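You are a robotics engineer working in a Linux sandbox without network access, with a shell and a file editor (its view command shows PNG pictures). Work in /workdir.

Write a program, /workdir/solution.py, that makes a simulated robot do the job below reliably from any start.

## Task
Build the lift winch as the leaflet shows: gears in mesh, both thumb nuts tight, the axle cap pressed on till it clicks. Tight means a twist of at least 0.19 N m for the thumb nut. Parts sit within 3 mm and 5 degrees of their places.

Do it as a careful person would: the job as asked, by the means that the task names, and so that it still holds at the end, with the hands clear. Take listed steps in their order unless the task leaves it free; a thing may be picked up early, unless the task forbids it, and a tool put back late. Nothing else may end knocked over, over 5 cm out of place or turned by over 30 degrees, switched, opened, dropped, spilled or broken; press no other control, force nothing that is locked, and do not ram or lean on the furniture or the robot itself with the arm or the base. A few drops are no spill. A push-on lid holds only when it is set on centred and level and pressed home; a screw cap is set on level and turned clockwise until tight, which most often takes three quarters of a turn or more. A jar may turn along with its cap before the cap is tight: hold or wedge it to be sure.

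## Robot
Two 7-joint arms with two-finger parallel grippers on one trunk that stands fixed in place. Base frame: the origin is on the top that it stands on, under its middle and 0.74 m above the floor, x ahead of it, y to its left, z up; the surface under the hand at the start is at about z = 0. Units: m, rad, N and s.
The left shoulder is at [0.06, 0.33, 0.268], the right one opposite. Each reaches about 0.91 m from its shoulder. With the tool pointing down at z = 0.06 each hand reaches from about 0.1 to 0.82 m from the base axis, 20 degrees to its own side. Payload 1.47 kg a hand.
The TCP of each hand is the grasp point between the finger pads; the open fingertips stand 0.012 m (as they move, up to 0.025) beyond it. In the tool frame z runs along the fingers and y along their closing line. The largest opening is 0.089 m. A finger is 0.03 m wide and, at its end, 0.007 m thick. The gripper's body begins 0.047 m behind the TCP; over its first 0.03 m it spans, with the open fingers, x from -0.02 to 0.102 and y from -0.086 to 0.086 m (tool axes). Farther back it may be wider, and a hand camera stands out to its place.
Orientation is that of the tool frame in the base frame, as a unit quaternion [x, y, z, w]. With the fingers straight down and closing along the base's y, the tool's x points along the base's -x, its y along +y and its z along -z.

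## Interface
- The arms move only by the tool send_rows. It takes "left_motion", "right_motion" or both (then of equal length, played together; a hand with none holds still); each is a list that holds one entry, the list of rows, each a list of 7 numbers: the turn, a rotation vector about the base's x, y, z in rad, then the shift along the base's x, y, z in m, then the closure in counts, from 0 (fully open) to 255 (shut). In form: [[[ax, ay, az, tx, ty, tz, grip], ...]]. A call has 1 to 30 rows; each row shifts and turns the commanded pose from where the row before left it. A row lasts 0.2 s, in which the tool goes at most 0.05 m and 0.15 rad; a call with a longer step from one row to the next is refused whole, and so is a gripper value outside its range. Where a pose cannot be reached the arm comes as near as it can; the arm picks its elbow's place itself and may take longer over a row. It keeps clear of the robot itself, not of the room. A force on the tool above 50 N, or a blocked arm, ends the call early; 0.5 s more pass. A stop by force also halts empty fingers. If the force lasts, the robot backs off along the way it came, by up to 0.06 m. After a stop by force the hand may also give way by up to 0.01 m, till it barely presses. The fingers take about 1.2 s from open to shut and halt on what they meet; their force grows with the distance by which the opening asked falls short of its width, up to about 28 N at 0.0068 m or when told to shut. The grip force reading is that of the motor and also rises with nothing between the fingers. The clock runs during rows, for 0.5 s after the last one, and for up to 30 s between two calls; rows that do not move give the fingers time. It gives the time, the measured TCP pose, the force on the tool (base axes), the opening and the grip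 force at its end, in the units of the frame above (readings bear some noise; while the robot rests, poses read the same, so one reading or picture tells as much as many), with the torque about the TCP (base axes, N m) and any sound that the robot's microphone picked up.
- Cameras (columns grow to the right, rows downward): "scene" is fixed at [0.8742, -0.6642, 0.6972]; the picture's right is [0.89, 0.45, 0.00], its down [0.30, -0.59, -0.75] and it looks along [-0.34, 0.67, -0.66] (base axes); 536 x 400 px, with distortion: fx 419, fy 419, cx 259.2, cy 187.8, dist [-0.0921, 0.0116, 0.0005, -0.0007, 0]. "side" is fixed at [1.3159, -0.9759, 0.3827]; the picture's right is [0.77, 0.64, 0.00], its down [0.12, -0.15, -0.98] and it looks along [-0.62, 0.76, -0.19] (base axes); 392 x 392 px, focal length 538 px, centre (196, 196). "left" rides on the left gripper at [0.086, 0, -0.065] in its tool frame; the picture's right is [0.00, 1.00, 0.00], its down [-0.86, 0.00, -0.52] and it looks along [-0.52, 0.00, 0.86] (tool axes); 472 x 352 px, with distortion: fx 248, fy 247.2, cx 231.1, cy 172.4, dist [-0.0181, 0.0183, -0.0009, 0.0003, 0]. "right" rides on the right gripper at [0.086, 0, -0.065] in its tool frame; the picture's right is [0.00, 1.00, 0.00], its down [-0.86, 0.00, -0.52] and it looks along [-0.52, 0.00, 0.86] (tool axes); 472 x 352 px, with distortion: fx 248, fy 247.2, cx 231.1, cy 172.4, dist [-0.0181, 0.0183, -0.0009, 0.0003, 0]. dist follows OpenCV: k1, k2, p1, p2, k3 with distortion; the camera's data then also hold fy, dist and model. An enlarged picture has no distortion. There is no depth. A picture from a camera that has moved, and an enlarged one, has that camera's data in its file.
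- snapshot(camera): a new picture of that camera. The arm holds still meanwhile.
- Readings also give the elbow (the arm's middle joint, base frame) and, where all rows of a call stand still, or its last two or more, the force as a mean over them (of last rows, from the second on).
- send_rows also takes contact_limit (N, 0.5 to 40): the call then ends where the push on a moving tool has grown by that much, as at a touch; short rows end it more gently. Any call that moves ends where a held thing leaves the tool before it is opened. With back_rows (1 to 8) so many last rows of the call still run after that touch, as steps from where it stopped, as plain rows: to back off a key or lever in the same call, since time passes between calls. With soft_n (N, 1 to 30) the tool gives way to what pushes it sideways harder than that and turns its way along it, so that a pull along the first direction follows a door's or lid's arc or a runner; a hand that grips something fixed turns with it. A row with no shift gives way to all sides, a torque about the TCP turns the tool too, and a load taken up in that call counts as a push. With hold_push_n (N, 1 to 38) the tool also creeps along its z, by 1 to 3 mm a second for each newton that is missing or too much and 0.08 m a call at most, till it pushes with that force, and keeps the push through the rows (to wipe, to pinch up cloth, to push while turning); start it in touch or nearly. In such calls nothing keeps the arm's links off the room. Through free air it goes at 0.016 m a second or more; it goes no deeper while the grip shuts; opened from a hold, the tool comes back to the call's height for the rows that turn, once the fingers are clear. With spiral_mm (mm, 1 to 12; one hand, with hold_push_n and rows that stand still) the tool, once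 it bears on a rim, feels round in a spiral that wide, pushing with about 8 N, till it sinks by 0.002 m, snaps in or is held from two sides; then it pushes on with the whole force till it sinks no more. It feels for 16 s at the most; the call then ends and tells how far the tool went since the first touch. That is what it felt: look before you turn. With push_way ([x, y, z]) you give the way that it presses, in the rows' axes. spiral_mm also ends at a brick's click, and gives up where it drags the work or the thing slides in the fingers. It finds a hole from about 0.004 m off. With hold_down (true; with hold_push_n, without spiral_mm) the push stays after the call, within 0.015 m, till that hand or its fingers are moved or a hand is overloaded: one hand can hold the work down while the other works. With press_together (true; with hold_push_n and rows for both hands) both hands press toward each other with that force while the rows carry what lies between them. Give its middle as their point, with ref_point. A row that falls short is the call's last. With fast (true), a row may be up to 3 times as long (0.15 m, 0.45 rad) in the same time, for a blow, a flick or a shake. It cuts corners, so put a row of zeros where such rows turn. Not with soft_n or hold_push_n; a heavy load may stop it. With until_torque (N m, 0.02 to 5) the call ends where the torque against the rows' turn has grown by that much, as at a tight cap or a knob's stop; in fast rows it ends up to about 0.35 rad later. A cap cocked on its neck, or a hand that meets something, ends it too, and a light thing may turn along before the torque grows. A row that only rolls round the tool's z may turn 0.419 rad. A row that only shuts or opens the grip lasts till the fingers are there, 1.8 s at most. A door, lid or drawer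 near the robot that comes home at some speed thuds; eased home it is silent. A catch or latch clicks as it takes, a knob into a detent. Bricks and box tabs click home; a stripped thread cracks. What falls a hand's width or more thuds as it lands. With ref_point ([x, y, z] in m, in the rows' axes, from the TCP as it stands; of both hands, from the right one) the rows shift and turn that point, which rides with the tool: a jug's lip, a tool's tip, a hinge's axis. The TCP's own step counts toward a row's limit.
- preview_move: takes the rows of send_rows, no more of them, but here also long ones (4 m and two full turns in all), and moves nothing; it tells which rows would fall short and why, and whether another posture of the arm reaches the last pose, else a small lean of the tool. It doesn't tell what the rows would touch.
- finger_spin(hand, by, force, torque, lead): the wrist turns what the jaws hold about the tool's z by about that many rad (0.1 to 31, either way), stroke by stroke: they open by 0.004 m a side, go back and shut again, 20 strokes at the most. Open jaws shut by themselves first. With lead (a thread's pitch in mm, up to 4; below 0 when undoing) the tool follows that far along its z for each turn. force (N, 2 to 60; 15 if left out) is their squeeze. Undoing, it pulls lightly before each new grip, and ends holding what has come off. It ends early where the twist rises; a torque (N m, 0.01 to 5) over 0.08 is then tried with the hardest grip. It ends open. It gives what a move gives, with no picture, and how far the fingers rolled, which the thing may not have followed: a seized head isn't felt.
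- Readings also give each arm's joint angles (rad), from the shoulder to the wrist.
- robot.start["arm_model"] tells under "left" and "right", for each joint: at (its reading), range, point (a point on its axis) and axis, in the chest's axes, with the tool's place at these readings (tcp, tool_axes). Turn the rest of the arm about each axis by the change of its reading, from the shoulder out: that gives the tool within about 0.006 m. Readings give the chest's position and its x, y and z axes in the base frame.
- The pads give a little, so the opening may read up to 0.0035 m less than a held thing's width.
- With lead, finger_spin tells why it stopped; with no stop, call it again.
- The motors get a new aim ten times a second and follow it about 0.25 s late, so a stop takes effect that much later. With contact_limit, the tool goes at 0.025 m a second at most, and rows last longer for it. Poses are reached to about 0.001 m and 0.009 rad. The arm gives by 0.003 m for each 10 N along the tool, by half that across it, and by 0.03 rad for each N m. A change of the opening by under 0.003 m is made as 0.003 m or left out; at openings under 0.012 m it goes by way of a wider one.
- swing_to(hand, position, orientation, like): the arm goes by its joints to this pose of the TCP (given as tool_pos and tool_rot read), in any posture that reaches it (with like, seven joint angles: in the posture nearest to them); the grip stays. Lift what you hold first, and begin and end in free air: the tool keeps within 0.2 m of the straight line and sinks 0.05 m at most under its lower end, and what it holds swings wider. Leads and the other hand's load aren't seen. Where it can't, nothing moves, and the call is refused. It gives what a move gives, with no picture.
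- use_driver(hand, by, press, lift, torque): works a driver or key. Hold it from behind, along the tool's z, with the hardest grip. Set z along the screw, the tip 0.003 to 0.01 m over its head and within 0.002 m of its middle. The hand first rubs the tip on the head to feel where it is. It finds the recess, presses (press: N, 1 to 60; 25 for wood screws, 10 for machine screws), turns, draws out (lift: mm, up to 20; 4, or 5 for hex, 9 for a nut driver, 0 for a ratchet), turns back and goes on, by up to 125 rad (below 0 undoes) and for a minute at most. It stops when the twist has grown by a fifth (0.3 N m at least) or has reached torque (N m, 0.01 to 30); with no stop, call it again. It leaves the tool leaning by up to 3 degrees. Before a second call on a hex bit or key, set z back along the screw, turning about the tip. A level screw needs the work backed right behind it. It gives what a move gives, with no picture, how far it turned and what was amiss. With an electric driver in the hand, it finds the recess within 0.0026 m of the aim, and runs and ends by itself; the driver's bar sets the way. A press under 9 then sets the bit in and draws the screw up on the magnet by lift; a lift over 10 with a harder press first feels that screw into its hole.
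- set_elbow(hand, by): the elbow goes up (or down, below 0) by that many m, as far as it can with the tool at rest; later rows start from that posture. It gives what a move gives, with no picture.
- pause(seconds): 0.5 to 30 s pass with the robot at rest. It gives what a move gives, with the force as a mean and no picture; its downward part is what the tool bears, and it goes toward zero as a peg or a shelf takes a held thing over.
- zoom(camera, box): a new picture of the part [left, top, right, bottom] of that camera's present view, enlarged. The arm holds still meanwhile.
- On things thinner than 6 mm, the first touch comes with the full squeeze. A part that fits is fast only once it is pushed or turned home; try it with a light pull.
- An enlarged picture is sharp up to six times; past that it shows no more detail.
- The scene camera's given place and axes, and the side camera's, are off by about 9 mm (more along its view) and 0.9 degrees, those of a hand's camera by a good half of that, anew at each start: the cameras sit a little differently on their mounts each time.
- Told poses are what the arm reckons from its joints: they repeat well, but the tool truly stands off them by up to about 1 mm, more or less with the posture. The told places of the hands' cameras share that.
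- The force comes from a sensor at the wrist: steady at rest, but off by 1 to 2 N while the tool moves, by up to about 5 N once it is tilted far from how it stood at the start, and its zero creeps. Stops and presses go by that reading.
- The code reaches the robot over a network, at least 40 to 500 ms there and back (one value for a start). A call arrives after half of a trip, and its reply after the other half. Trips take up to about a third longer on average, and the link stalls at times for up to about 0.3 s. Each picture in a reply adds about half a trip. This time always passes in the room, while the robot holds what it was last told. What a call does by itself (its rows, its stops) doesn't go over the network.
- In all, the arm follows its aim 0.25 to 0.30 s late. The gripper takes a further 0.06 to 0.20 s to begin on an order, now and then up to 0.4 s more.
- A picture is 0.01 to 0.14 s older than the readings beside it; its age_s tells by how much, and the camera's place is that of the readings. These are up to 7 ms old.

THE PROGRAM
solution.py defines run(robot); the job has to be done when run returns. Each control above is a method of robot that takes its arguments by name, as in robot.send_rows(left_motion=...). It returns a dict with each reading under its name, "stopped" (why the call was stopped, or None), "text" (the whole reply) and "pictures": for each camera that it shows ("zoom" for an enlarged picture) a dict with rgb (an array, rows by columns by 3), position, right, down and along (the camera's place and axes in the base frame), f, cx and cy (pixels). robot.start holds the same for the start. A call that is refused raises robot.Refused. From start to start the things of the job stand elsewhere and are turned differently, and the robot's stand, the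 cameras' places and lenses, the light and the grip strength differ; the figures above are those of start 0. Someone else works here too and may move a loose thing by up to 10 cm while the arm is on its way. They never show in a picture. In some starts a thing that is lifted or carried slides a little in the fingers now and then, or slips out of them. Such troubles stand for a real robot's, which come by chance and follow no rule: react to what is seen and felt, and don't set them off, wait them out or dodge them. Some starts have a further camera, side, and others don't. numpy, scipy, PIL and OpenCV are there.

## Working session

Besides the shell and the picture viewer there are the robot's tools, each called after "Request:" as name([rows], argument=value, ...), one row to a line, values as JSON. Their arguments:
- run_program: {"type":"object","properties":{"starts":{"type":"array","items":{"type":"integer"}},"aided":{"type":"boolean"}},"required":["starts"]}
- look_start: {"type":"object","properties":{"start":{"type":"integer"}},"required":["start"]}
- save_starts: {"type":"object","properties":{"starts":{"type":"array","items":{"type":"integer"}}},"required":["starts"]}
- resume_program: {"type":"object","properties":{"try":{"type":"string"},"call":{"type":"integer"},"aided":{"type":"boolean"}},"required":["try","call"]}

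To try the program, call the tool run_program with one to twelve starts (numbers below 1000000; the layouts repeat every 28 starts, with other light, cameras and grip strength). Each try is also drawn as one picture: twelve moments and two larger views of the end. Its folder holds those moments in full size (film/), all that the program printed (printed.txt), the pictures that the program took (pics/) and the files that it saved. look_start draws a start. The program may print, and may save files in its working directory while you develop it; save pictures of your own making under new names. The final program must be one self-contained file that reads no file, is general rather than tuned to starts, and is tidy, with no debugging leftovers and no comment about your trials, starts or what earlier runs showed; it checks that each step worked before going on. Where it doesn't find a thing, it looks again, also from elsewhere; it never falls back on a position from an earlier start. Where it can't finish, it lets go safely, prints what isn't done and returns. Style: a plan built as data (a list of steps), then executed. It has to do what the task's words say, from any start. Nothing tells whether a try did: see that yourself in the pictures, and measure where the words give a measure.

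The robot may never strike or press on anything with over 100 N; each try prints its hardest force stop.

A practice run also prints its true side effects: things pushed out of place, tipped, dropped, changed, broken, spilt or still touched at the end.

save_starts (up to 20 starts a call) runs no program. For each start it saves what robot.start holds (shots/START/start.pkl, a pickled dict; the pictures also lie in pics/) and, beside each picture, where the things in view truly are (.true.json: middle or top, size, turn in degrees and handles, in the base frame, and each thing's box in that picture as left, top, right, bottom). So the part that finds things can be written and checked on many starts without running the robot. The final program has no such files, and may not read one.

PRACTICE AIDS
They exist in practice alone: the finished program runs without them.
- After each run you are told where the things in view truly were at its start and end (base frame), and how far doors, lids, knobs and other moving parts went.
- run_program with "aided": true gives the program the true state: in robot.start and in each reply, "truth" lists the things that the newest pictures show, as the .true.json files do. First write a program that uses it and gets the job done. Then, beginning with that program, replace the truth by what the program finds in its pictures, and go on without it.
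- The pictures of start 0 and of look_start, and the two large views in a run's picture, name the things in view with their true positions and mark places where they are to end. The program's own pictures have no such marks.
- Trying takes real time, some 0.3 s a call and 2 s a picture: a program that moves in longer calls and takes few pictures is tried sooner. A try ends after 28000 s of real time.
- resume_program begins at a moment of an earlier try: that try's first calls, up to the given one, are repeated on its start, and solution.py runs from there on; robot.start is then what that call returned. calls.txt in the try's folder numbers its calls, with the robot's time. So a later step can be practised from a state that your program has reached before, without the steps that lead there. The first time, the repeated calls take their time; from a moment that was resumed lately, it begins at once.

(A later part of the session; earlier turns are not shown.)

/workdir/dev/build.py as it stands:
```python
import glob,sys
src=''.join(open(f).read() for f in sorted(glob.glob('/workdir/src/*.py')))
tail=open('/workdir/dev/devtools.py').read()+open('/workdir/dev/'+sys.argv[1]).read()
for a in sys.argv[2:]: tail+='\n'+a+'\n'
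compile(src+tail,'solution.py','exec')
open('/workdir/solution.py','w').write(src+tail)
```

```bash
cd /workdir && cat src/k_plan.py src/j_job.py
```

```text
# --------------------------------------------------------------------------------------
# The plan, in the leaflet's order
# --------------------------------------------------------------------------------------

PLAN = [
    Step("find", "board, leaflet and base"),
    Step("calibrate", "left camera"),
    Step("calibrate", "right camera"),
    Step("survey", "parts"),
    Step("fit", "double gear", ("blue",), 14),
    Step("fit", "brass collar", ("red",), 14),
    Step("fit", "drive pinion", ("yellow",), 14, wiggle=(15, -8, 8)),
    Step("fit", "drum gear", ("red",), 26, wiggle=(7.5, -4, 4)),
    Step("fit", "string drum", ("red",), 36, meets=64, wiggle=(15, 30, 45, 37, 22, 7, -7, -15, -22, -30, -37)),
    Step("fit", "white spacer", ("blue",), 36),
    Step("fit", "black pillar", ("front stud",), 14),
    Step("fit", "black pillar", ("back stud",), 14),
    Step("fit", "top plate", tuple(PINS), 65, meets=86.4, holes=(-85, 85)),
    Step("fit", "thumb nut", ("front stud",), 79.6),
    Step("tighten", "thumb nut", ("front stud",), 73),
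    Step("fit", "thumb nut", ("back stud",), 79.6),
    Step("tighten", "thumb nut", ("back stud",), 73),
    Step("fit", "winch crank", ("yellow",), 75, meets=87, holes=(-7, 7), pointing=-90, square_of="drive pinion"),
    Step("point", "winch crank", ("yellow",), 75, pointing=-90),
    Step("fit", "axle cap", ("yellow",), 90),
    Step("press", "axle cap", ("yellow",), 88),
]


def run(robot):
    job = Job(robot)
    left_to_do = list(itertools.dropwhile(job.carry_out, PLAN))
    job.withdraw()
    print("Not done: " + "; ".join(map(str, left_to_do)) if left_to_do else "The winch is built.")


# --------------------------------------------------------------------------------------
# Looking
# --------------------------------------------------------------------------------------

# Where the left camera looks the table over from, against the board, with the hand's yaw.
STATIONS = (
    (((-0.255, 0.19, 0.45), 5), ((-0.045, 0.39, 0.42), -90), ((0.155, 0.17, 0.44), 180)),
    (((-0.17, 0.33, 0.37), -40), ((0.08, 0.28, 0.37), -135), ((-0.08, 0.2, 0.42), 90),
     ((-0.03, 0.06, 0.42), 140), ((-0.14, 0.04, 0.37), 30)),
)
CALIBRATION_VIEWS = ((250, 31, 0.27), (180, 20, 0.27), (90, 31, 0.27), (20, 45, 0.29), (20, 12, 0.27),
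                     (135, 31, 0.28), (300, 31, 0.28), (55, 25, 0.28), (215, 25, 0.3))  # yaw, lean, distance


class Eyes:
    """Keeps the world up to date with the arms' cameras."""

    def __init__(self, world, arms):
        self.world, self.arms = world, arms

    def first_look(self):
        """Find the large things, moving nothing but the wrists."""
        world, near = self.world, []
        scene = [View(self.arms[0].snapshot("scene"), Camera())]
        for arm in self.arms:
            near.append(arm.whole_view())
            arm.roll_wrist(arm.joints[6] - np.copysign(np.pi, arm.joints[6]))
            near.append(arm.whole_view())
        for thing, ahead in ((world.board, 0.5), (world.leaflet, 0.3)):
            thing.frame = shift(ahead)
            thing.frame, _ = world.track(thing, scene, 0.25, range(-36, 37, 3), 12 * MM)
            log("scene", thing.name, _, thing.frame)
            frame, score = world.track(thing, near, 0.06, range(-9, 10, 3), 6 * MM)
            log("near", thing.name, score, frame, views=near, items=[(thing.shape, frame)])
            thing.frame = frame if score > 0.15 else thing.frame
        for views, least in ((scene, 0.2), (near, 0.12)):
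            world.find_base(views)
            world.base.frame, score = world.track(world.base, near, 0.03, (0, 180), 5 * MM)
            log("near base", score, world.base.frame)
            if score > least:
                return
        raise Trouble("the base is not in sight")

    def calibrate(self, arm):
        """Find how the hand's camera sits, from views of the base and of the hand's own fingers."""
        base, views, anchors = self.world.base, [], []
        arm.set_fingers(40 * MM)
        for yaw, lean, distance in CALIBRATION_VIEWS:
            try:
                arm.travel(arm.facing(base.middle, arm.side * yaw, lean, distance))
            except NoWay:
                log("no calibration view", yaw, lean)
                continue
            views.append(arm.look(base.middle, 0.2))
            if len(views) in (2, 3):
                view = arm.look(apply(arm.tool, (0, 0, 5 * MM)), 0.06)
                view.blinds = []
                anchors.append((jaws(arm.opening), arm.tool, view))
            if len(views) == 5:
                break
        if len(views) < 4:
            raise Trouble(f"the {arm.hand} camera cannot get round the base")
        frame, _ = fit(BASE, base.frame, views, (14, 10, 7, 5, 3, 1.5, 0.7), camera=arm.camera)
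        frame, _ = best_of(fit(BASE, frame @ turn("z", yaw), views) for yaw in (0, 180))
        frame, _ = fit(BASE, frame, views, (4, 3, 2, 1, 0.6), camera=arm.camera, anchors=anchors)
        scores = [fit(BASE, frame, [view], (0.6,), leeway=(0.01, 0.01))[1] for view in views]
        log("calibrated", arm.hand, np.array(scores), frame, arm.camera.correction, [round(fit(*a[:2], [a[2]], (0.6,), leeway=(0.01, 0.01))[1], 2) for a in anchors])
        if min(scores) < 0.25:
            arm.camera.correction = np.eye(4)
            if np.median(scores) < 0.25:
                self.world.find_base([arm.whole_view(), arm.other.whole_view()])
            raise Trouble(f"the {arm.hand} camera's views of the base do not agree")
        base.frame = frame

    def survey(self):
        """Look the table over; from further places too, if a part does not turn up."""
        world, views = self.world, []
        parts = [part for part in world.loose() if all(arm.part is not part for arm in self.arms)]
        for stations, least in zip(STATIONS, (0.75 * SURE, DOUBTFUL)):
            for arm in sorted(self.arms, key=Arm.is_parked):
                for (x, y, z), yaw in stations:
                    try:
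                        arm.travel(arm.with_eye_at(apply(world.board.frame, (x, arm.side * y, z)), yaw))
                    except NoWay:
                        log("no station", arm.hand, x, y)
                        continue
                    views.append(arm.panorama())
            world.find_fixtures(views)
            world.align(views)
            if world.tub.frame is None:
                world.find_tub(views)
            world.find_clear_spots(views)
            world.find_parts(views, parts, least)
            log("surveyed", views=views, items=[(thing.shape, thing.frame) for thing in world.things()])
            missing = [part for part in parts if part.frame is None]
            for part in missing:
                part.not_at.clear()
            if not missing:
                break
        world.stale = False

    def nearest_first(self, part):
        return sorted(self.arms, key=lambda arm: 0.06 * arm.is_parked() - arm.side * part.middle[1])

    def close_views(self, arm, part):
        """Views of the part, each from another side than the ones before."""
        yaws, taken = list(range(10, 360, 30)), []

        def awkwardness(yaw):
            eye = (arm.facing(part.middle, yaw, 35, 0.24) @ arm.mount)[:3, 3]
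            likeness = sum(ramp(abs(wrap(yaw - other)), 95, 20) for other in taken)
            return (abs(wrap(yaw - heading(-arm.tool[:3, 0]))) / 200 + 2 * likeness
                    + 4 * self.world.hidden_share(part, eye))

        while yaws:
            yaw = min(yaws, key=awkwardness)
            yaws.remove(yaw)
            for lean, distance in ((35, 0.24), (45, 0.29), (25, 0.28)):
                try:
                    arm.travel(arm.facing(part.middle, yaw, lean, distance))
                except NoWay:
                    continue
                taken.append(yaw)
                yield arm.look(part.middle, 0.07 + 1.3 * part.shape.radius)
                break

    def inspect(self, part):
        """Look closely at a part that is not fitted yet, and fix its pose. Returns the arm that looked."""
        frame, score = None, 0.0
        for arm in self.nearest_first(part):
            views = []
            for view in self.close_views(arm, part):
                views.append(view)
                if len(views) >= 2:
                    frame, score = self.world.close_fit(part, views)
                    if len(views) == 4 or score > SURE and (len(views) == 3 or part.kind.tilt(frame) < 30):
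                        break
            if len(views) >= 2:
                break
        log("inspected", part.name, arm.hand, score, frame, part.frame, views=views, items=[(part.shape, frame)])
        if score < DOUBTFUL + 0.04:
            part.not_at.append(apply(part.frame, part.shape.core.mean(0)))
            part.frame, self.world.stale = None, True
            raise Trouble(f"the {part.name} is not where it was seen")
        part.frame = frame
        return arm

    def read_turn(self, part):
        """Fix how a fitted part is turned on its pin."""
        views = itertools.chain(*(self.close_views(arm, part) for arm in self.nearest_first(part)))
        views, blinds = list(itertools.islice(views, 2)), self.world.blinds([part])
        frame, _ = best_of(fit(part.shape, part.frame @ turn("z", roll), views, (2, 1, 0.6), blinds,
                               (2, (0.01, 0.01, 10))) for roll in range(0, part.kind.period, 10))
        log("turn read", _, inverse(self.world.base.frame) @ frame, views=views, items=[(part.shape, frame, blinds)])
        part.seat = part.seat @ turn("z", heading((inverse(part.frame) @ frame)[:3, 0]))
        self.world.place_base(self.world.base.frame)

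    def last_look(self, arm, part):
        """How the part stands against its known pose, seen from just above it."""
        view = arm.look(part.middle, 0.04 + 2 * part.shape.radius)
        plain = Thing(part.name, part.shape, "any")
        frame, score = refine(plain, part.frame, [view], 2 * MM, self.world.blinds([part]), leeway=((2, 2, 0.2), 0.01))
        log("last look", score, inverse(part.frame) @ frame, views=[view], items=[(part.shape, frame)])
        if score < 0.16 and view.shows(apply(frame, part.shape.core), self.world.blinds([part])).mean() > 0.5:
            raise Trouble(f"the {part.name} is no longer under the hand")
        return frame @ inverse(part.frame) if score > 0.3 else np.eye(4)

    def sight_held_part(self, arm):
        """Fix the held part's pose in the hand; it may have slid or turned between the pads."""
        part, tool = Thing(arm.part.name, arm.part.shape, "any"), arm.tool
        frame = tool @ arm.hold
        view = arm.look(apply(frame, part.shape.middle / 2), 0.045 + 2 * part.shape.radius)
        view.blinds.append((Volume(fingers(arm.opening / MM - 2.5)), tool @ shift(z=-2.2 * MM)))
        held, score = refine(part, frame, [view], 2 * MM, leeway=((3, 1, 1), (0.05, 3, 5)), axes=tool[:3, :3])
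        middle = pose(apply(frame, part.shape.middle))
        frames = [middle @ turn(tool[:3, 1], pitch) @ inverse(middle) @ frame for pitch in range(-40, 41, 10)]
        offsets = lattice(20 * MM, 1.5 * MM)[:, (0, 2, 1)] @ tool[:3, :3].T
        slid, slid_score = locate(part, frames, offsets, [view], 1.5 * MM, tries=6,
                                  leeway=((8, 1, 8), (0.05, 10, 5)), axes=tool[:3, :3])
        log("in hand", score, inverse(tool) @ held @ inverse(arm.hold), slid_score, inverse(tool) @ slid @ inverse(arm.hold), views=[view], items=[(part.shape, held), (part.shape, slid)])
        moved = np.linalg.norm((slid - frame)[:3, 3]) / (30 * MM) + angle_between(slid[:3, 2], frame[:3, 2]) / 45
        arm.hold = inverse(tool) @ (slid if slid_score > (1.3 + 0.5 * moved ** 2) * score else held)

    def sight_base(self, arm):
        """Fix the base's pose as this hand sees it from here."""
        base = self.world.base
        view = arm.look(base.middle, 0.16)
        blinds = self.world.blinds([base]) + ([(arm.part.shape.bulk, arm.tool @ arm.hold)] if arm.part else [])
        starts = [((0, 0, 0), (4, 2, 1, 0.6)), *((offset, (2, 1, 0.6)) for offset in lattice(2 * MM, 2 * MM))]
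        frame, score = best_of(fit(BASE, base.frame @ pose(offset), [view], reaches, blinds,
                                   ((10, 10, 1), (0.01, 0.01, 5))) for offset, reaches in starts)
        log("base", score, inverse(base.frame) @ frame, views=[view], items=[(BASE, frame, blinds)])
        if score < 0.22:
            self.world.stale = True
            raise Trouble("the base is not where it was")
        self.world.place_base(frame)

    def gauge(self, arm, part, seat):
        """The pose on the base of a part that is somewhere up its pin from the seat, and a score."""
        base = self.world.base.frame
        view = arm.look(apply(base @ seat, part.shape.middle), 0.05 + 2 * part.shape.radius)
        frames = [base @ seat @ turn("z", roll) for roll in np.arange(0, part.kind.period % 360 or 1, 10)]
        blinds = self.world.blinds([part]) + ([(arm.part.shape.bulk, arm.tool @ arm.hold)] if arm.part else [])
        frame, score = locate(Thing(part.name, part.shape, "any"), frames, np.outer(range(-2, 25), base[:3, 2] * MM),
                              [view], 1.2 * MM, blinds, tries=5, leeway=((0.3, 0.3, 3), (0.01, 0.01, 10)))
        log("gauged", part.name, score, inverse(base) @ frame, views=[view], items=[(part.shape, frame, blinds)])
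        return inverse(base) @ frame, score


# --------------------------------------------------------------------------------------
# Handling the parts
# --------------------------------------------------------------------------------------

NUT_PITCH, NUT_TORQUE = 1 * MM, 0.28  # the job asks for 0.19 N m at the least


@dataclass
class Step:
    action: str  # the Job method that does it
    subject: str
    pins: tuple = ()
    seat: float = 0  # the height of the part's underside over the base's when the step is done, in mm
    meets: float = 0  # the height at which the part has to find its way, if not the pin's tip
    holes: tuple = (0,)  # the places along the part that have to find it
    wiggle: tuple = ()  # the turns to try in order, where teeth or a square have to match
    pointing: float = 0  # its turn against the base
    square_of: str = ""  # the part on whose square it goes, whichever way that is turned

    def __str__(self):
        return f"{self.action.replace('_', ' ')}: {self.subject}" + f" ({', '.join(self.pins)})" * bool(self.pins)

    @property
    def top(self):
        return max(PINS[pin][1] for pin in self.pins)

    @property
    def place(self):
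        """The part's pose on the base."""
        return shift(np.mean([PINS[pin][0] for pin in self.pins]) * MM, 0, self.seat * MM) @ turn("z", self.pointing)

    def is_met_by(self, kind, frame):
        """Whether a part at this pose on the base is in its place."""
        off = inverse(self.place) @ frame
        turned = kind.period == 360 and not self.square_of and abs(heading(off[:3, 0])) > 3
< truncated lines 283-388 >
            self.eyes.read_turn(shaft)
            place = place @ turn("z", wrap(heading(shaft.seat[:3, 0]) - step.pointing, 90))
        for _ in range(5):
            arm = self.eyes.inspect(part)
            if step.is_met_by(part.kind, inverse(world.base.frame) @ part.frame):
                return self.book(part, step, inverse(world.base.frame) @ part.frame)
            transfer = self.plan(arm, lambda each: plan_transfer(each, part, world.base.frame @ place, step.wiggle))
            if transfer:
                break
            self.relocate(arm, part)
        else:
            raise Trouble(f"the {part.name} cannot be brought into a pose to take it from")
        arm, seat = transfer.arm, inverse(world.base.frame) @ transfer.goal
        self.pick(part, transfer)
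        self.thread(arm, step, seat)
        felt = self.bring_home(arm, step)
        reached = self.held_pose(arm)
        log("reached", felt, reached)
        self.let_go(arm)
        part.frame = world.base.frame @ step.place @ turn("z", heading(reached[:3, 0]) - step.pointing)
        self.eyes.sight_base(arm)
        seen, score = self.eyes.gauge(arm, part, inverse(world.base.frame) @ part.frame)
        if not (felt and score > 0.25 and step.is_met_by(part.kind, seen)):
            part.frame = world.base.frame @ seen
            self.eyes.inspect(part)
            seen = inverse(world.base.frame) @ part.frame
            if not step.is_met_by(part.kind, seen):
                raise Trouble(f"the {part.name} has not gone home")
        self.book(part, step, seen)

    def tighten(self, step):
        """Spin the nut down its stud till the twist rises."""
        nut = self.fitted_at(step)
        centred = [grasp for grasp in grasps(nut.kind, 0) if abs(grasp.tool[0, 3]) < 0.1 * MM]
        arm, stance = self.go_over(nut, step.place, [min(centred, key=lambda grasp: grasp.cost)])
        nut.seat = self.eyes.gauge(arm, nut, step.place)[0]
        to_go = nut.seat[2, 3] - step.seat * MM
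        arm.roll_wrist(np.copysign(np.pi / 2, arm.joints[6]))  # so that half-turn strokes stay off its limits
        for _ in range(8):
            goal = self.world.base.frame @ shift(z=max(0, to_go)) @ stance
            upright = tip_over(arm.tool[:3, 2], goal[:3, 2]) @ arm.tool
            arm.check(arm.glide_true(pose(goal[:3, 3], upright[:3, :3]), contact_limit=5))
            reply = arm.call("finger_spin", hand=arm.hand, by=12.5, force=20, torque=NUT_TORQUE, lead=NUT_PITCH / MM)
            arm.aim, stopped = arm.tool, reply["stopped"]
            to_go -= reply.get("fingers rolled", 0) / (2 * np.pi) * NUT_PITCH
            log("spun", stopped, to_go, reply.get("fingers rolled"), arm.force, arm.joints, inverse(self.world.base.frame @ stance) @ arm.tool, reply["text"][-200:])
            if stopped:
                break
        arm.set_fingers(arm.width + APPROACH_PLAY)
        arm.rise()
        self.eyes.sight_base(arm)
        seen, _ = self.eyes.gauge(arm, nut, step.place)
        if "torque" not in (stopped or "") or not step.is_met_by(nut.kind, seen):
            raise Trouble(f"the nut is not tight on the plate ({stopped})")
        self.book(nut, step, seen)

    def point(self, step):
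        """Wind the crank round till it points the way that the leaflet shows."""
        crank = self.fitted_at(step)
        degrees = wrap(step.pointing - heading(crank.seat[:3, 0]))
        if abs(degrees) < 2:
            return
        arm, stance = self.go_over(crank, crank.seat, grasps(crank.kind, 0), (degrees / 2, degrees))
        arm.check(arm.glide_true(self.world.base.frame @ stance, contact_limit=4))
        arm.set_fingers(0)
        stopped = arm.twist(self.world.base.frame @ step.place, degrees, until_torque=0.3)
        felt = inverse(self.world.base.frame) @ arm.tool @ inverse(stance) @ crank.seat
        log("wound", degrees, stopped, felt, arm.opening, arm.force)
        arm.set_fingers(arm.width + RELEASE_PLAY)
        arm.rise()
        self.book(crank, step, felt)
        self.eyes.sight_base(arm)
        seen, _ = self.eyes.gauge(arm, crank, crank.seat)
        self.book(crank, step, seen)
        if not step.is_met_by(crank.kind, seen):
            raise Trouble(f"the crank has not come round ({stopped})")

    def press(self, step):
        """Press the cap home with the shut fingers' tips."""
        cap = self.fitted_at(step)
        tips = shift(z=cap.kind.height * MM) @ DOWN @ shift(z=-fingertip(0))
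        arm, stance = self.go_over(cap, step.place, [Grasp(np.eye(4), tips, 0, tuple(range(0, 360, 15)), 0)])
        arm.set_fingers(0)
        arm.glide_true(self.world.base.frame @ stance, contact_limit=3)
        log("on cap", inverse(self.world.base.frame @ stance) @ arm.tool, arm.force)
        for force in (15, 28, 38, 38):
            sideways = (arm.force - arm.idle_force) * (1, 1, 0) * 0.2 * MM
            arm.follow([pose(sideways * share) @ arm.aim for share in np.linspace(0, 1, 15)], hold_push_n=force)
            log("pressed", force, inverse(self.world.base.frame @ stance) @ arm.tool, arm.force)
            if self.world.cap_clicked:
                break
        arm.rise()
        arm.set_fingers(50 * MM)
        self.eyes.sight_base(arm)
        seen, _ = self.eyes.gauge(arm, cap, step.place)
        if not (self.world.cap_clicked and step.is_met_by(cap.kind, seen)):
            raise Trouble("the cap has not clicked home")
        self.book(cap, step, seen)

    # What the steps are made of

    def choose(self, step):
        """The loose part to use for the step."""
        parts = [part for part in self.world.loose() if part.name == step.subject]
        if all(part.frame is None for part in parts):
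            self.eyes.survey()
        parts = [part for part in parts if part.frame is not None]
        if not parts:
            raise Hopeless(f"the {step.subject} is nowhere to be seen")
        place = (self.world.base.frame @ step.place)[:3, 3]
        return min(parts, key=lambda part: np.linalg.norm(part.middle - place))

    def fitted_at(self, step):
        return min((part for part in self.world.fitted() if part.name == step.subject),
                   key=lambda part: np.linalg.norm((part.seat - step.place)[:3, 3]))

    def book(self, part, step, seen):
        part.seat = step.place @ turn("z", heading(seen[:3, 0]) - step.pointing)
        self.world.place_base(self.world.base.frame)

    def plan(self, arm, planner):
        """The planner's result for this arm, or for the other one if that is clearly better."""
        first = planner(arm)
        second = planner(arm.other) if first is None or first.cost > 2 else None
        return second if second and (first is None or second.cost < first.cost - 1) else first

    def relocate(self, arm, part):
        """Stand the part up on a clear spot, or else clear away what keeps the hand from it."""
        transfer = self.plan(arm, lambda each: plan_handling(each, part))
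        if transfer is None and self.world.allow_closer():
            return
        if transfer is None:
            others = [other for other in self.world.loose() if other is not part and other.frame is not None]
            other = min(others, key=lambda other: np.linalg.norm(other.middle - part.middle), default=None)
            if other and np.linalg.norm(other.middle - part.middle) < other.shape.radius + 0.08:
                part, arm = other, self.eyes.inspect(other)
                transfer = self.plan(arm, lambda each: plan_handling(each, part))
        if transfer is None:
            raise Hopeless(f"the hands cannot get at the {part.name}")
        self.pick(part, transfer)
        self.set_down(transfer.arm)

    def pick(self, part, transfer):
        arm, tool, width = transfer.arm, transfer.pick, transfer.grasp.width
        log("plan", part.name, arm.hand, transfer.cost, width, transfer.grasp.tool, tool, transfer.goal)
        way, planned = way_out(tool), inverse(tool) @ part.frame
        arm.set_fingers(width + APPROACH_PLAY)
        arm.travel(arm.raised(tool, way), tool)
        over = apply(part.frame, part.shape.corners)[:, 2].max() + 25 * MM - arm.lowest(tool)
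        over = min(over, arm.lowest(arm.aim) - arm.lowest(tool))
        arm.check(arm.glide(pose(way * over / way[2]) @ tool, contact_limit=6))
        change = self.eyes.last_look(arm, part)
        part.frame, tool = change @ part.frame, change @ tool
        for rest in (6 * MM, 0):
            if arm.glide_true(pose(way * rest) @ tool, contact_limit=4):
                if (arm.tool - tool)[:3, 3] @ way > 2.5 * MM:
                    self.world.bumps.append(Thing("bump", under_fingers(arm.opening), "any", frame=arm.tool))
                    arm.check("a finger met something")
                arm.glide(pose(way * 0.7 * MM) @ arm.aim)
                break
        hold = inverse(arm.tool) @ part.frame
        hold[:3, :3], hold[1, 3] = planned[:3, :3], planned[1, 3]
        arm.width = width
        arm.set_fingers(0)
        log("gripped", part.name, arm.opening, width, inverse(tool) @ arm.tool, arm.force)
        if not width - 4.5 * MM < arm.opening < width + 2 * MM:
            arm.set_fingers(width + APPROACH_PLAY)
            raise Trouble(f"the fingers did not close on the {part.name}")
        arm.part, arm.hold, part.frame, part.not_at = part, hold, None, []
        self.world.cap_clicked = False
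        arm.check(arm.glide(pose(way * 25 * MM) @ arm.aim, contact_limit=12))
        arm.rise()

    def set_down(self, arm):
        self.eyes.sight_held_part(arm)
        tool = plan_landing(arm)
        if tool is None:
            raise Trouble(f"there is no place to set the {arm.part.name} down")
        log("landing", tool, tool @ arm.hold)
        self.world.clear_spots.sort(key=lambda spot: np.linalg.norm((spot - (tool @ arm.hold)[:3, 3])[:2]) < 0.03)
        arm.travel(arm.raised(tool, way_out(tool)), tool)
        arm.glide_true(pose(-way_out(tool) * 8 * MM) @ tool, contact_limit=3)
        log("landed", inverse(tool) @ arm.tool, arm.force)
        part = arm.part
        self.let_go(arm)
        part.frame = part.kind.settled(part.frame)

    def let_go(self, arm):
        arm.part.frame, arm.part = arm.tool @ arm.hold, None
        arm.set_fingers(arm.width + RELEASE_PLAY + MM)
        arm.rise()

    def go_over(self, part, seat, choices, sweep=()):
        """Bring a hand over a part on the base, for one of the grasps. Returns the arm and its stance on the base."""
        goal, options = self.world.base.frame @ seat, []
        for arm, grasp in itertools.product(self.arms, choices):
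            cost, tool = best_stance(arm, part, goal, grasp, APPROACH_PLAY, np.inf, sweep)
            if tool is not None:
                room = min((arm.link_room(joints, arm.other.parked_balls) for joints in arm.chain.postures(tool)
                            if joints[2] >= 0), default=0)  # the elbow wanders that way while the wrist spins
                cost += grasp.cost + 0.5 * arm.is_parked() + 3 * ramp(room, 0.02, -0.02)
                options.append((cost, arm, grasp, tool))
        if not options:
            raise Hopeless(f"the hands cannot get at the {part.name}")
        _, arm, grasp, tool = min(options, key=lambda option: option[0])
        stance, arm.width = inverse(self.world.base.frame) @ tool, grasp.width
        arm.set_fingers(max(grasp.width + APPROACH_PLAY, 30 * MM))
        arm.travel(shift(z=12 * MM) @ arm.raised(tool), tool)
        self.eyes.sight_base(arm)
        return arm, stance

    def held_pose(self, arm):
        """The held part's pose against the base."""
        return inverse(self.world.base.frame) @ arm.tool @ arm.hold

    def height(self, arm):
        return self.held_pose(arm)[2, 3] / MM

    def over_seat(self, arm, seat, height):
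        """The tool pose that has the held part over its seat, its underside at that height (mm)."""
        return self.world.base.frame @ shift(z=height * MM - seat[2, 3]) @ seat @ inverse(arm.hold)

    def lift(self, arm, by, **options):
        """Move the held part along its pin, by so many mm."""
        return arm.glide(pose(self.world.base.frame[:3, 2] * by * MM) @ arm.aim, **options)

    def thread(self, arm, step, seat):
        """Hold the part over its pins and feel for its way onto them."""
        arm.travel(arm.raised(self.over_seat(arm, seat, step.top + 16)), self.over_seat(arm, seat, step.seat))
        arm.glide(self.over_seat(arm, seat, step.top + 16), contact_limit=4)
        self.eyes.sight_held_part(arm)
        self.eyes.sight_base(arm)
        final = self.over_seat(arm, seat, step.seat)
        if (slant(final) > 25 or arm.chain.solve(final, arm.joints) is None
                or self.world.room(gripper(arm.width + RELEASE_PLAY / 2), final) < -1.5 * MM):
            raise Trouble(f"the {arm.part.name} has slid too far in the fingers")
        meets = step.meets or step.top
        entry = min(8, 0.6 * (meets - step.seat))
        arm.glide_true(self.over_seat(arm, seat, step.top + 8), contact_limit=3)
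        hunch = Hunch(self.over_seat(arm, seat, meets) @ arm.hold, arm.tool, step.holes)
        for touch in range(14):
            change = hunch.best()
            if not arm.glide_true(change @ self.over_seat(arm, seat, meets + 3), contact_limit=4):
                arm.glide_true(change @ self.over_seat(arm, seat, meets - entry - 3), contact_limit=5)
            log("touch", inverse(seat) @ inverse(self.world.base.frame) @ change @ self.world.base.frame @ seat, inverse(seat) @ self.held_pose(arm), self.height(arm), arm.force)
            early = self.height(arm) - meets + 0.5
            if early < -entry:
                return
            hunch.missed(arm.tool @ arm.hold)
            self.lift(arm, 3)
            if touch == 0 and 2.5 < abs(early) < 9:
                arm.correct_depth(early * MM)
                hunch = Hunch(self.over_seat(arm, seat, meets) @ arm.hold, arm.tool, step.holes)
        raise Trouble(f"the {arm.part.name} does not find its pin")

    def bring_home(self, arm, step):
        """Slide the threaded part down, turning it where it is held up. Returns whether it got there."""
        for degrees in np.diff((0, 0, *step.wiggle)):
            if degrees:
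                self.lift(arm, 3)
                arm.twist(arm.aim @ arm.hold, degrees)
            for limit in (6, 9, 12, 12, 12):
                self.lift(arm, step.seat - 5 - self.height(arm), contact_limit=limit)
                log("lowered", degrees, limit, self.held_pose(arm), arm.force)
                if self.height(arm) < step.seat + 3.5:
                    return True
                sideways = (arm.force - arm.idle_force) * (1, 1, 0)
                if np.linalg.norm(sideways) > 1.2:
                    arm.glide(pose(sideways * 0.2 * MM + unit(sideways) * 0.3 * MM) @ arm.aim)
                elif step.wiggle:
                    break
        return False
```

```bash
cd /workdir && cat dev/final.py dev/lint.py
```

```text
import glob,re
src=''.join(open(f).read() for f in sorted(glob.glob('/workdir/src/*.py')))
lines=[l for l in src.split('\n') if not re.match(r'\s*(if [^:]*: )?log\(',l)]
out='\n'.join(lines)
assert not re.search(r'(?<![.\w])log\(',out)
compile(out,'solution.py','exec')
open('/workdir/solution.py','w').write(out)
print(len(lines),'lines; longest',max(map(len,lines)))
import ast,collections,re
src=open('/workdir/solution.py').read(); t=ast.parse(src)
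loads=collections.Counter(n.id for n in ast.walk(t) if isinstance(n,ast.Name) and isinstance(n.ctx,ast.Load))
attrs=collections.Counter(n.attr for n in ast.walk(t) if isinstance(n,ast.Attribute) and isinstance(n.ctx,ast.Load))
for n in ast.walk(t):
    if isinstance(n,(ast.FunctionDef,ast.ClassDef)) and not loads[n.name] and not attrs[n.name] and not n.name.startswith('__'): print('unused def',n.name)
    if isinstance(n,ast.Attribute) and isinstance(n.ctx,ast.Store) and not attrs[n.attr]: print('unused attr',n.attr)
    if isinstance(n,ast.AnnAssign) and not attrs[n.target.id]: print('unused field',n.target.id)
    if isinstance(n,ast.FunctionDef):
        L={m.id for m in ast.walk(n) if isinstance(m,ast.Name) and isinstance(m.ctx,ast.Load)}
        S={m.id for m in ast.walk(n) if isinstance(m,ast.Name) and isinstance(m.ctx,ast.Store)}|{a.arg for a in n.args.args}
        u=S-L-{'_','self'}
        if u: print('unused in',n.name,u)
for n in t.body:
    if isinstance(n,ast.Assign):
        for m in ast.walk(n):
            if isinstance(m,ast.Name) and isinstance(m.ctx,ast.Store) and not loads[m.id]: print('unused const',m.id)
    if isinstance(n,(ast.Import,ast.ImportFrom)):
        for a in n.names:
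            if not loads[a.asname or a.name]: print('unused import',a.name)
for i,l in enumerate(src.split('\n'),1):
    if len(l)>120: print('long',i,len(l))
    if re.search(r'open\(|pickle|truth|start \d|trial|debug',l): print(i,l)
```

```bash
cd /workdir && ls runs | tail -12 && grep -n "lowered" runs/038_start17/log.txt | tail -22 | cut -c1-220; sed -n 280,392p src/j_job.py
```

```text
036_start2
036_start4
036_start5
037_start14
037_start15
037_start16
037_start17
037_start18
038_start14
038_start16
038_start17
038_start18
74:262s c188 lowered 0 6 [0.4 0.1 13.1 -0.1 0.6 -135.0] [0.4 0.4 0.8]
87:305s c214 lowered 0 6 [36.6 0.2 13.4 -0.2 0.2 15.1] [-0.1  0.   0.6]
100:337s c239 lowered 0 6 [-36.0 0.2 14.0 -0.6 -0.3 179.8] [-0.9  1.   1. ]
113:373s c264 lowered 0 6 [36.9 -0.2 25.4 -0.2 -0.3 -90.4] [-0.3 -0.2  0.8]
126:416s c292 lowered 0 6 [36.3 -0.7 43.5 -0.1 -0.3 104.6] [-0.3 -0.3  0.9]
127:420s c295 lowered 15 6 [35.9 -0.6 43.4 -0.1 -0.4 119.6] [-0.2  0.   0.6]
128:423s c298 lowered 15 6 [36.4 -0.7 43.4 -0.3 -0.4 134.8] [0.1 0.3 0.5]
129:427s c301 lowered 15 6 [36.7 -0.7 35.0 -0.2 -0.3 149.6] [0.1 0.  0.2]
142:466s c328 lowered 0 6 [-0.2 -0.3 35.4 0.0 -0.1 90.0] [0.7 0.9 0.8]
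155:501s c354 lowered 0 6 [-85.0 -0.3 14.7 -0.3 0.1 14.8] [0.8 0.5 0.4]
168:536s c380 lowered 0 6 [84.9 -0.4 74.8 0.3 0.1 75.0] [ 1.2  0.3 -0.5]
169:539s c381 lowered 0 9 [84.8 -0.1 15.9 0.3 0.1 75.0] [0.  1.1 0.7]
197:641s c469 lowered 0 6 [-0.2 -0.4 75.2 0.2 0.1 -0.1] [-0.6 -0.3 -1.2]
198:642s c470 lowered 0 9 [0.3 -0.2 74.8 0.2 0.2 -0.1] [-0.5 -0.4 -0.2]
199:643s c471 lowered 0 12 [0.2 -0.1 72.0 0.2 0.1 -0.1] [-0.2 -0.4 -1.2]
200:645s c472 lowered 0 12 [0.4 -0.1 69.7 0.2 -0.0 -0.1] [-0.1 -0.5  0.2]
201:646s c473 lowered 0 12 [0.4 -0.1 69.7 0.2 -0.0 -0.1] [-0.1 -0.6  0.4]
216:695s c503 lowered 0 6 [0.6 -0.5 63.6 -0.1 -0.2 -0.1] [-1.  -0.6  3.9]
229:733s c530 lowered 0 6 [-84.7 0.5 78.7 -0.3 -0.4 164.8] [0.7 0.5 0.3]
251:940s c574 lowered 0 6 [85.2 0.5 78.7 -0.1 0.5 -104.5] [1.2 0.6 0.2]
274:1159s c622 lowered 0 6 [-35.9 0.1 74.4 0.1 -0.2 -95.2] [-1.1  0.   0.3]
292:1210s c660 lowered 0 6 [-37.0 -0.1 90.2 0.2 -0.2 -45.1] [0.9 0.8 0.9]

class Job:
    ATTEMPTS = 10

    def __init__(self, robot):
        self.world, self.readings = World(), dict(robot.start)
        self.arms = [Arm(robot, self.readings, self.world, hand) for hand in ("right", "left")]
        self.arms[0].other, self.arms[1].other = self.arms[1], self.arms[0]
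        self.eyes = Eyes(self.world, self.arms)

    def carry_out(self, step):
        """Do the step, again after any trouble. Returns whether it worked."""
        for attempt in range(self.ATTEMPTS):
            try:
                if attempt:
                    self.recover()
                getattr(self, step.action)(step)
                self.world.keep_wide()
                return True
            except Trouble as trouble:
                print(f"{step}: {trouble}")
                log("TROUBLE", trouble)
                if isinstance(trouble, Hopeless):
                    break
        return False

    def recover(self, look=True):
        """Get both hands empty and up, and the world up to date."""
        for arm in self.arms:
            if not arm.part and arm.counts == COUNTS[0]:
                arm.set_fingers(arm.width + RELEASE_PLAY)
            try:
                arm.rise(contact_limit=12)
            except Trouble:
                if not arm.part:
                    raise
                self.let_go(arm)
        if look and self.world.stale:
            self.eyes.survey()
        for arm in self.arms:
            if arm.part:
                self.set_down(arm)

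    def withdraw(self):
        """Let go of anything still held and take the hands away from the work."""
        for attempt in range(4):
            try:
                for arm in self.arms:
                    if arm.part and attempt >= 2:
                        arm.glide(shift(z=-arm.lowest(arm.aim)) @ arm.aim, contact_limit=3)
                        self.let_go(arm)
                self.recover(look=False)
                for arm in self.arms:
                    arm.park()
                return
            except Trouble as trouble:
                print(f"withdrawing: {trouble}")

    # The steps of the plan

    def find(self, _):
        self.eyes.first_look()

    def calibrate(self, step):
        self.eyes.calibrate(next(arm for arm in self.arms if arm.hand in step.subject))

    def survey(self, _):
        self.eyes.survey()

    def fit(self, step):
        """Bring the part onto its pins and down to its seat."""
        world, part, place = self.world, self.choose(step), step.place
        for shaft in (shaft for shaft in world.fitted() if shaft.name == step.square_of):
            self.eyes.read_turn(shaft)
            place = place @ turn("z", wrap(heading(shaft.seat[:3, 0]) - step.pointing, 90))
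        for _ in range(5):
            arm = self.eyes.inspect(part)
            if step.is_met_by(part.kind, inverse(world.base.frame) @ part.frame):
                return self.book(part, step, inverse(world.base.frame) @ part.frame)
            transfer = self.plan(arm, lambda each: plan_transfer(each, part, world.base.frame @ place, step.wiggle))
            if transfer:
                break
            self.relocate(arm, part)
        else:
            raise Trouble(f"the {part.name} cannot be brought into a pose to take it from")
        arm, seat = transfer.arm, inverse(world.base.frame) @ transfer.goal
        self.pick(part, transfer)
        self.thread(arm, step, seat)
        felt = self.bring_home(arm, step)
        reached = self.held_pose(arm)
        log("reached", felt, reached)
        self.let_go(arm)
        part.frame = world.base.frame @ step.place @ turn("z", heading(reached[:3, 0]) - step.pointing)
        self.eyes.sight_base(arm)
        seen, score = self.eyes.gauge(arm, part, inverse(world.base.frame) @ part.frame)
        if not (felt and score > 0.25 and step.is_met_by(part.kind, seen)):
            part.frame = world.base.frame @ seen
            self.eyes.inspect(part)
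            seen = inverse(world.base.frame) @ part.frame
            if not step.is_met_by(part.kind, seen):
                raise Trouble(f"the {part.name} has not gone home")
        self.book(part, step, seen)

    def tighten(self, step):
        """Spin the nut down its stud till the twist rises."""
        nut = self.fitted_at(step)
        centred = [grasp for grasp in grasps(nut.kind, 0) if abs(grasp.tool[0, 3]) < 0.1 * MM]
        arm, stance = self.go_over(nut, step.place, [min(centred, key=lambda grasp: grasp.cost)])
        nut.seat = self.eyes.gauge(arm, nut, step.place)[0]
        to_go = nut.seat[2, 3] - step.seat * MM
        arm.roll_wrist(np.copysign(np.pi / 2, arm.joints[6]))  # so that half-turn strokes stay off its limits
        for _ in range(8):
            goal = self.world.base.frame @ shift(z=max(0, to_go)) @ stance
```

```bash
cd /workdir/dev && export OMP_NUM_THREADS=1 OPENBLAS_NUM_THREADS=1 && python final.py && python lint.py; cp ../solution.py final_039.py; sed -n 1,60p ../solution.py
```

```text
2241 lines; longest 119
unused in scan {'total'}
unused def run
unused def find
unused def tighten
unused def press
unused const _
"""Builds the lift winch from its kit, in the order that the leaflet shows.

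The hand cameras find the parts by fitting shape models to the edges in their pictures. Each part
is taken by the hand that has room for it, felt onto its pin and looked at again once it is let
go. The nuts are spun on to a set torque, and the cap is pressed till it clicks. PLAN, at the end
of the file, lists the steps; a step that goes wrong is begun again from what the cameras then see.
"""
import contextlib
import functools
import itertools
import re
from dataclasses import dataclass, field

import cv2
import numpy as np
from scipy.spatial.transform import Rotation

MM = 0.001
UP = np.array([0.0, 0.0, 1.0])


# --------------------------------------------------------------------------------------
# Poses (4 x 4 matrices)
# --------------------------------------------------------------------------------------

def pose(position=(0, 0, 0), rotation=None):
    result = np.eye(4)
    result[:3, 3] = position
    if rotation is not None:
        result[:3, :3] = rotation
    return result


def shift(x=0.0, y=0.0, z=0.0):
    return pose((x, y, z))


def turn(axis, degrees):
    """A turn about the origin; axis is 'x', 'y', 'z' or a unit vector."""
    vector = np.eye(3)["xyz".index(axis)] if isinstance(axis, str) else np.asarray(axis)
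    return pose(rotation=cv2.Rodrigues(vector * np.radians(degrees))[0])


def nudge(step):
    """The pose for three shifts followed by a rotation vector."""
    return pose(step[:3], cv2.Rodrigues(np.array(step[3:6], float))[0])


def inverse(frame):
    return pose(-frame[:3, :3].T @ frame[:3, 3], frame[:3, :3].T)


def apply(frame, points):
    return np.asarray(points) @ frame[:3, :3].T + frame[:3, 3]


def unit(vectors):
    return vectors / np.maximum(np.linalg.norm(vectors, axis=-1, keepdims=True), 1e-12)
```

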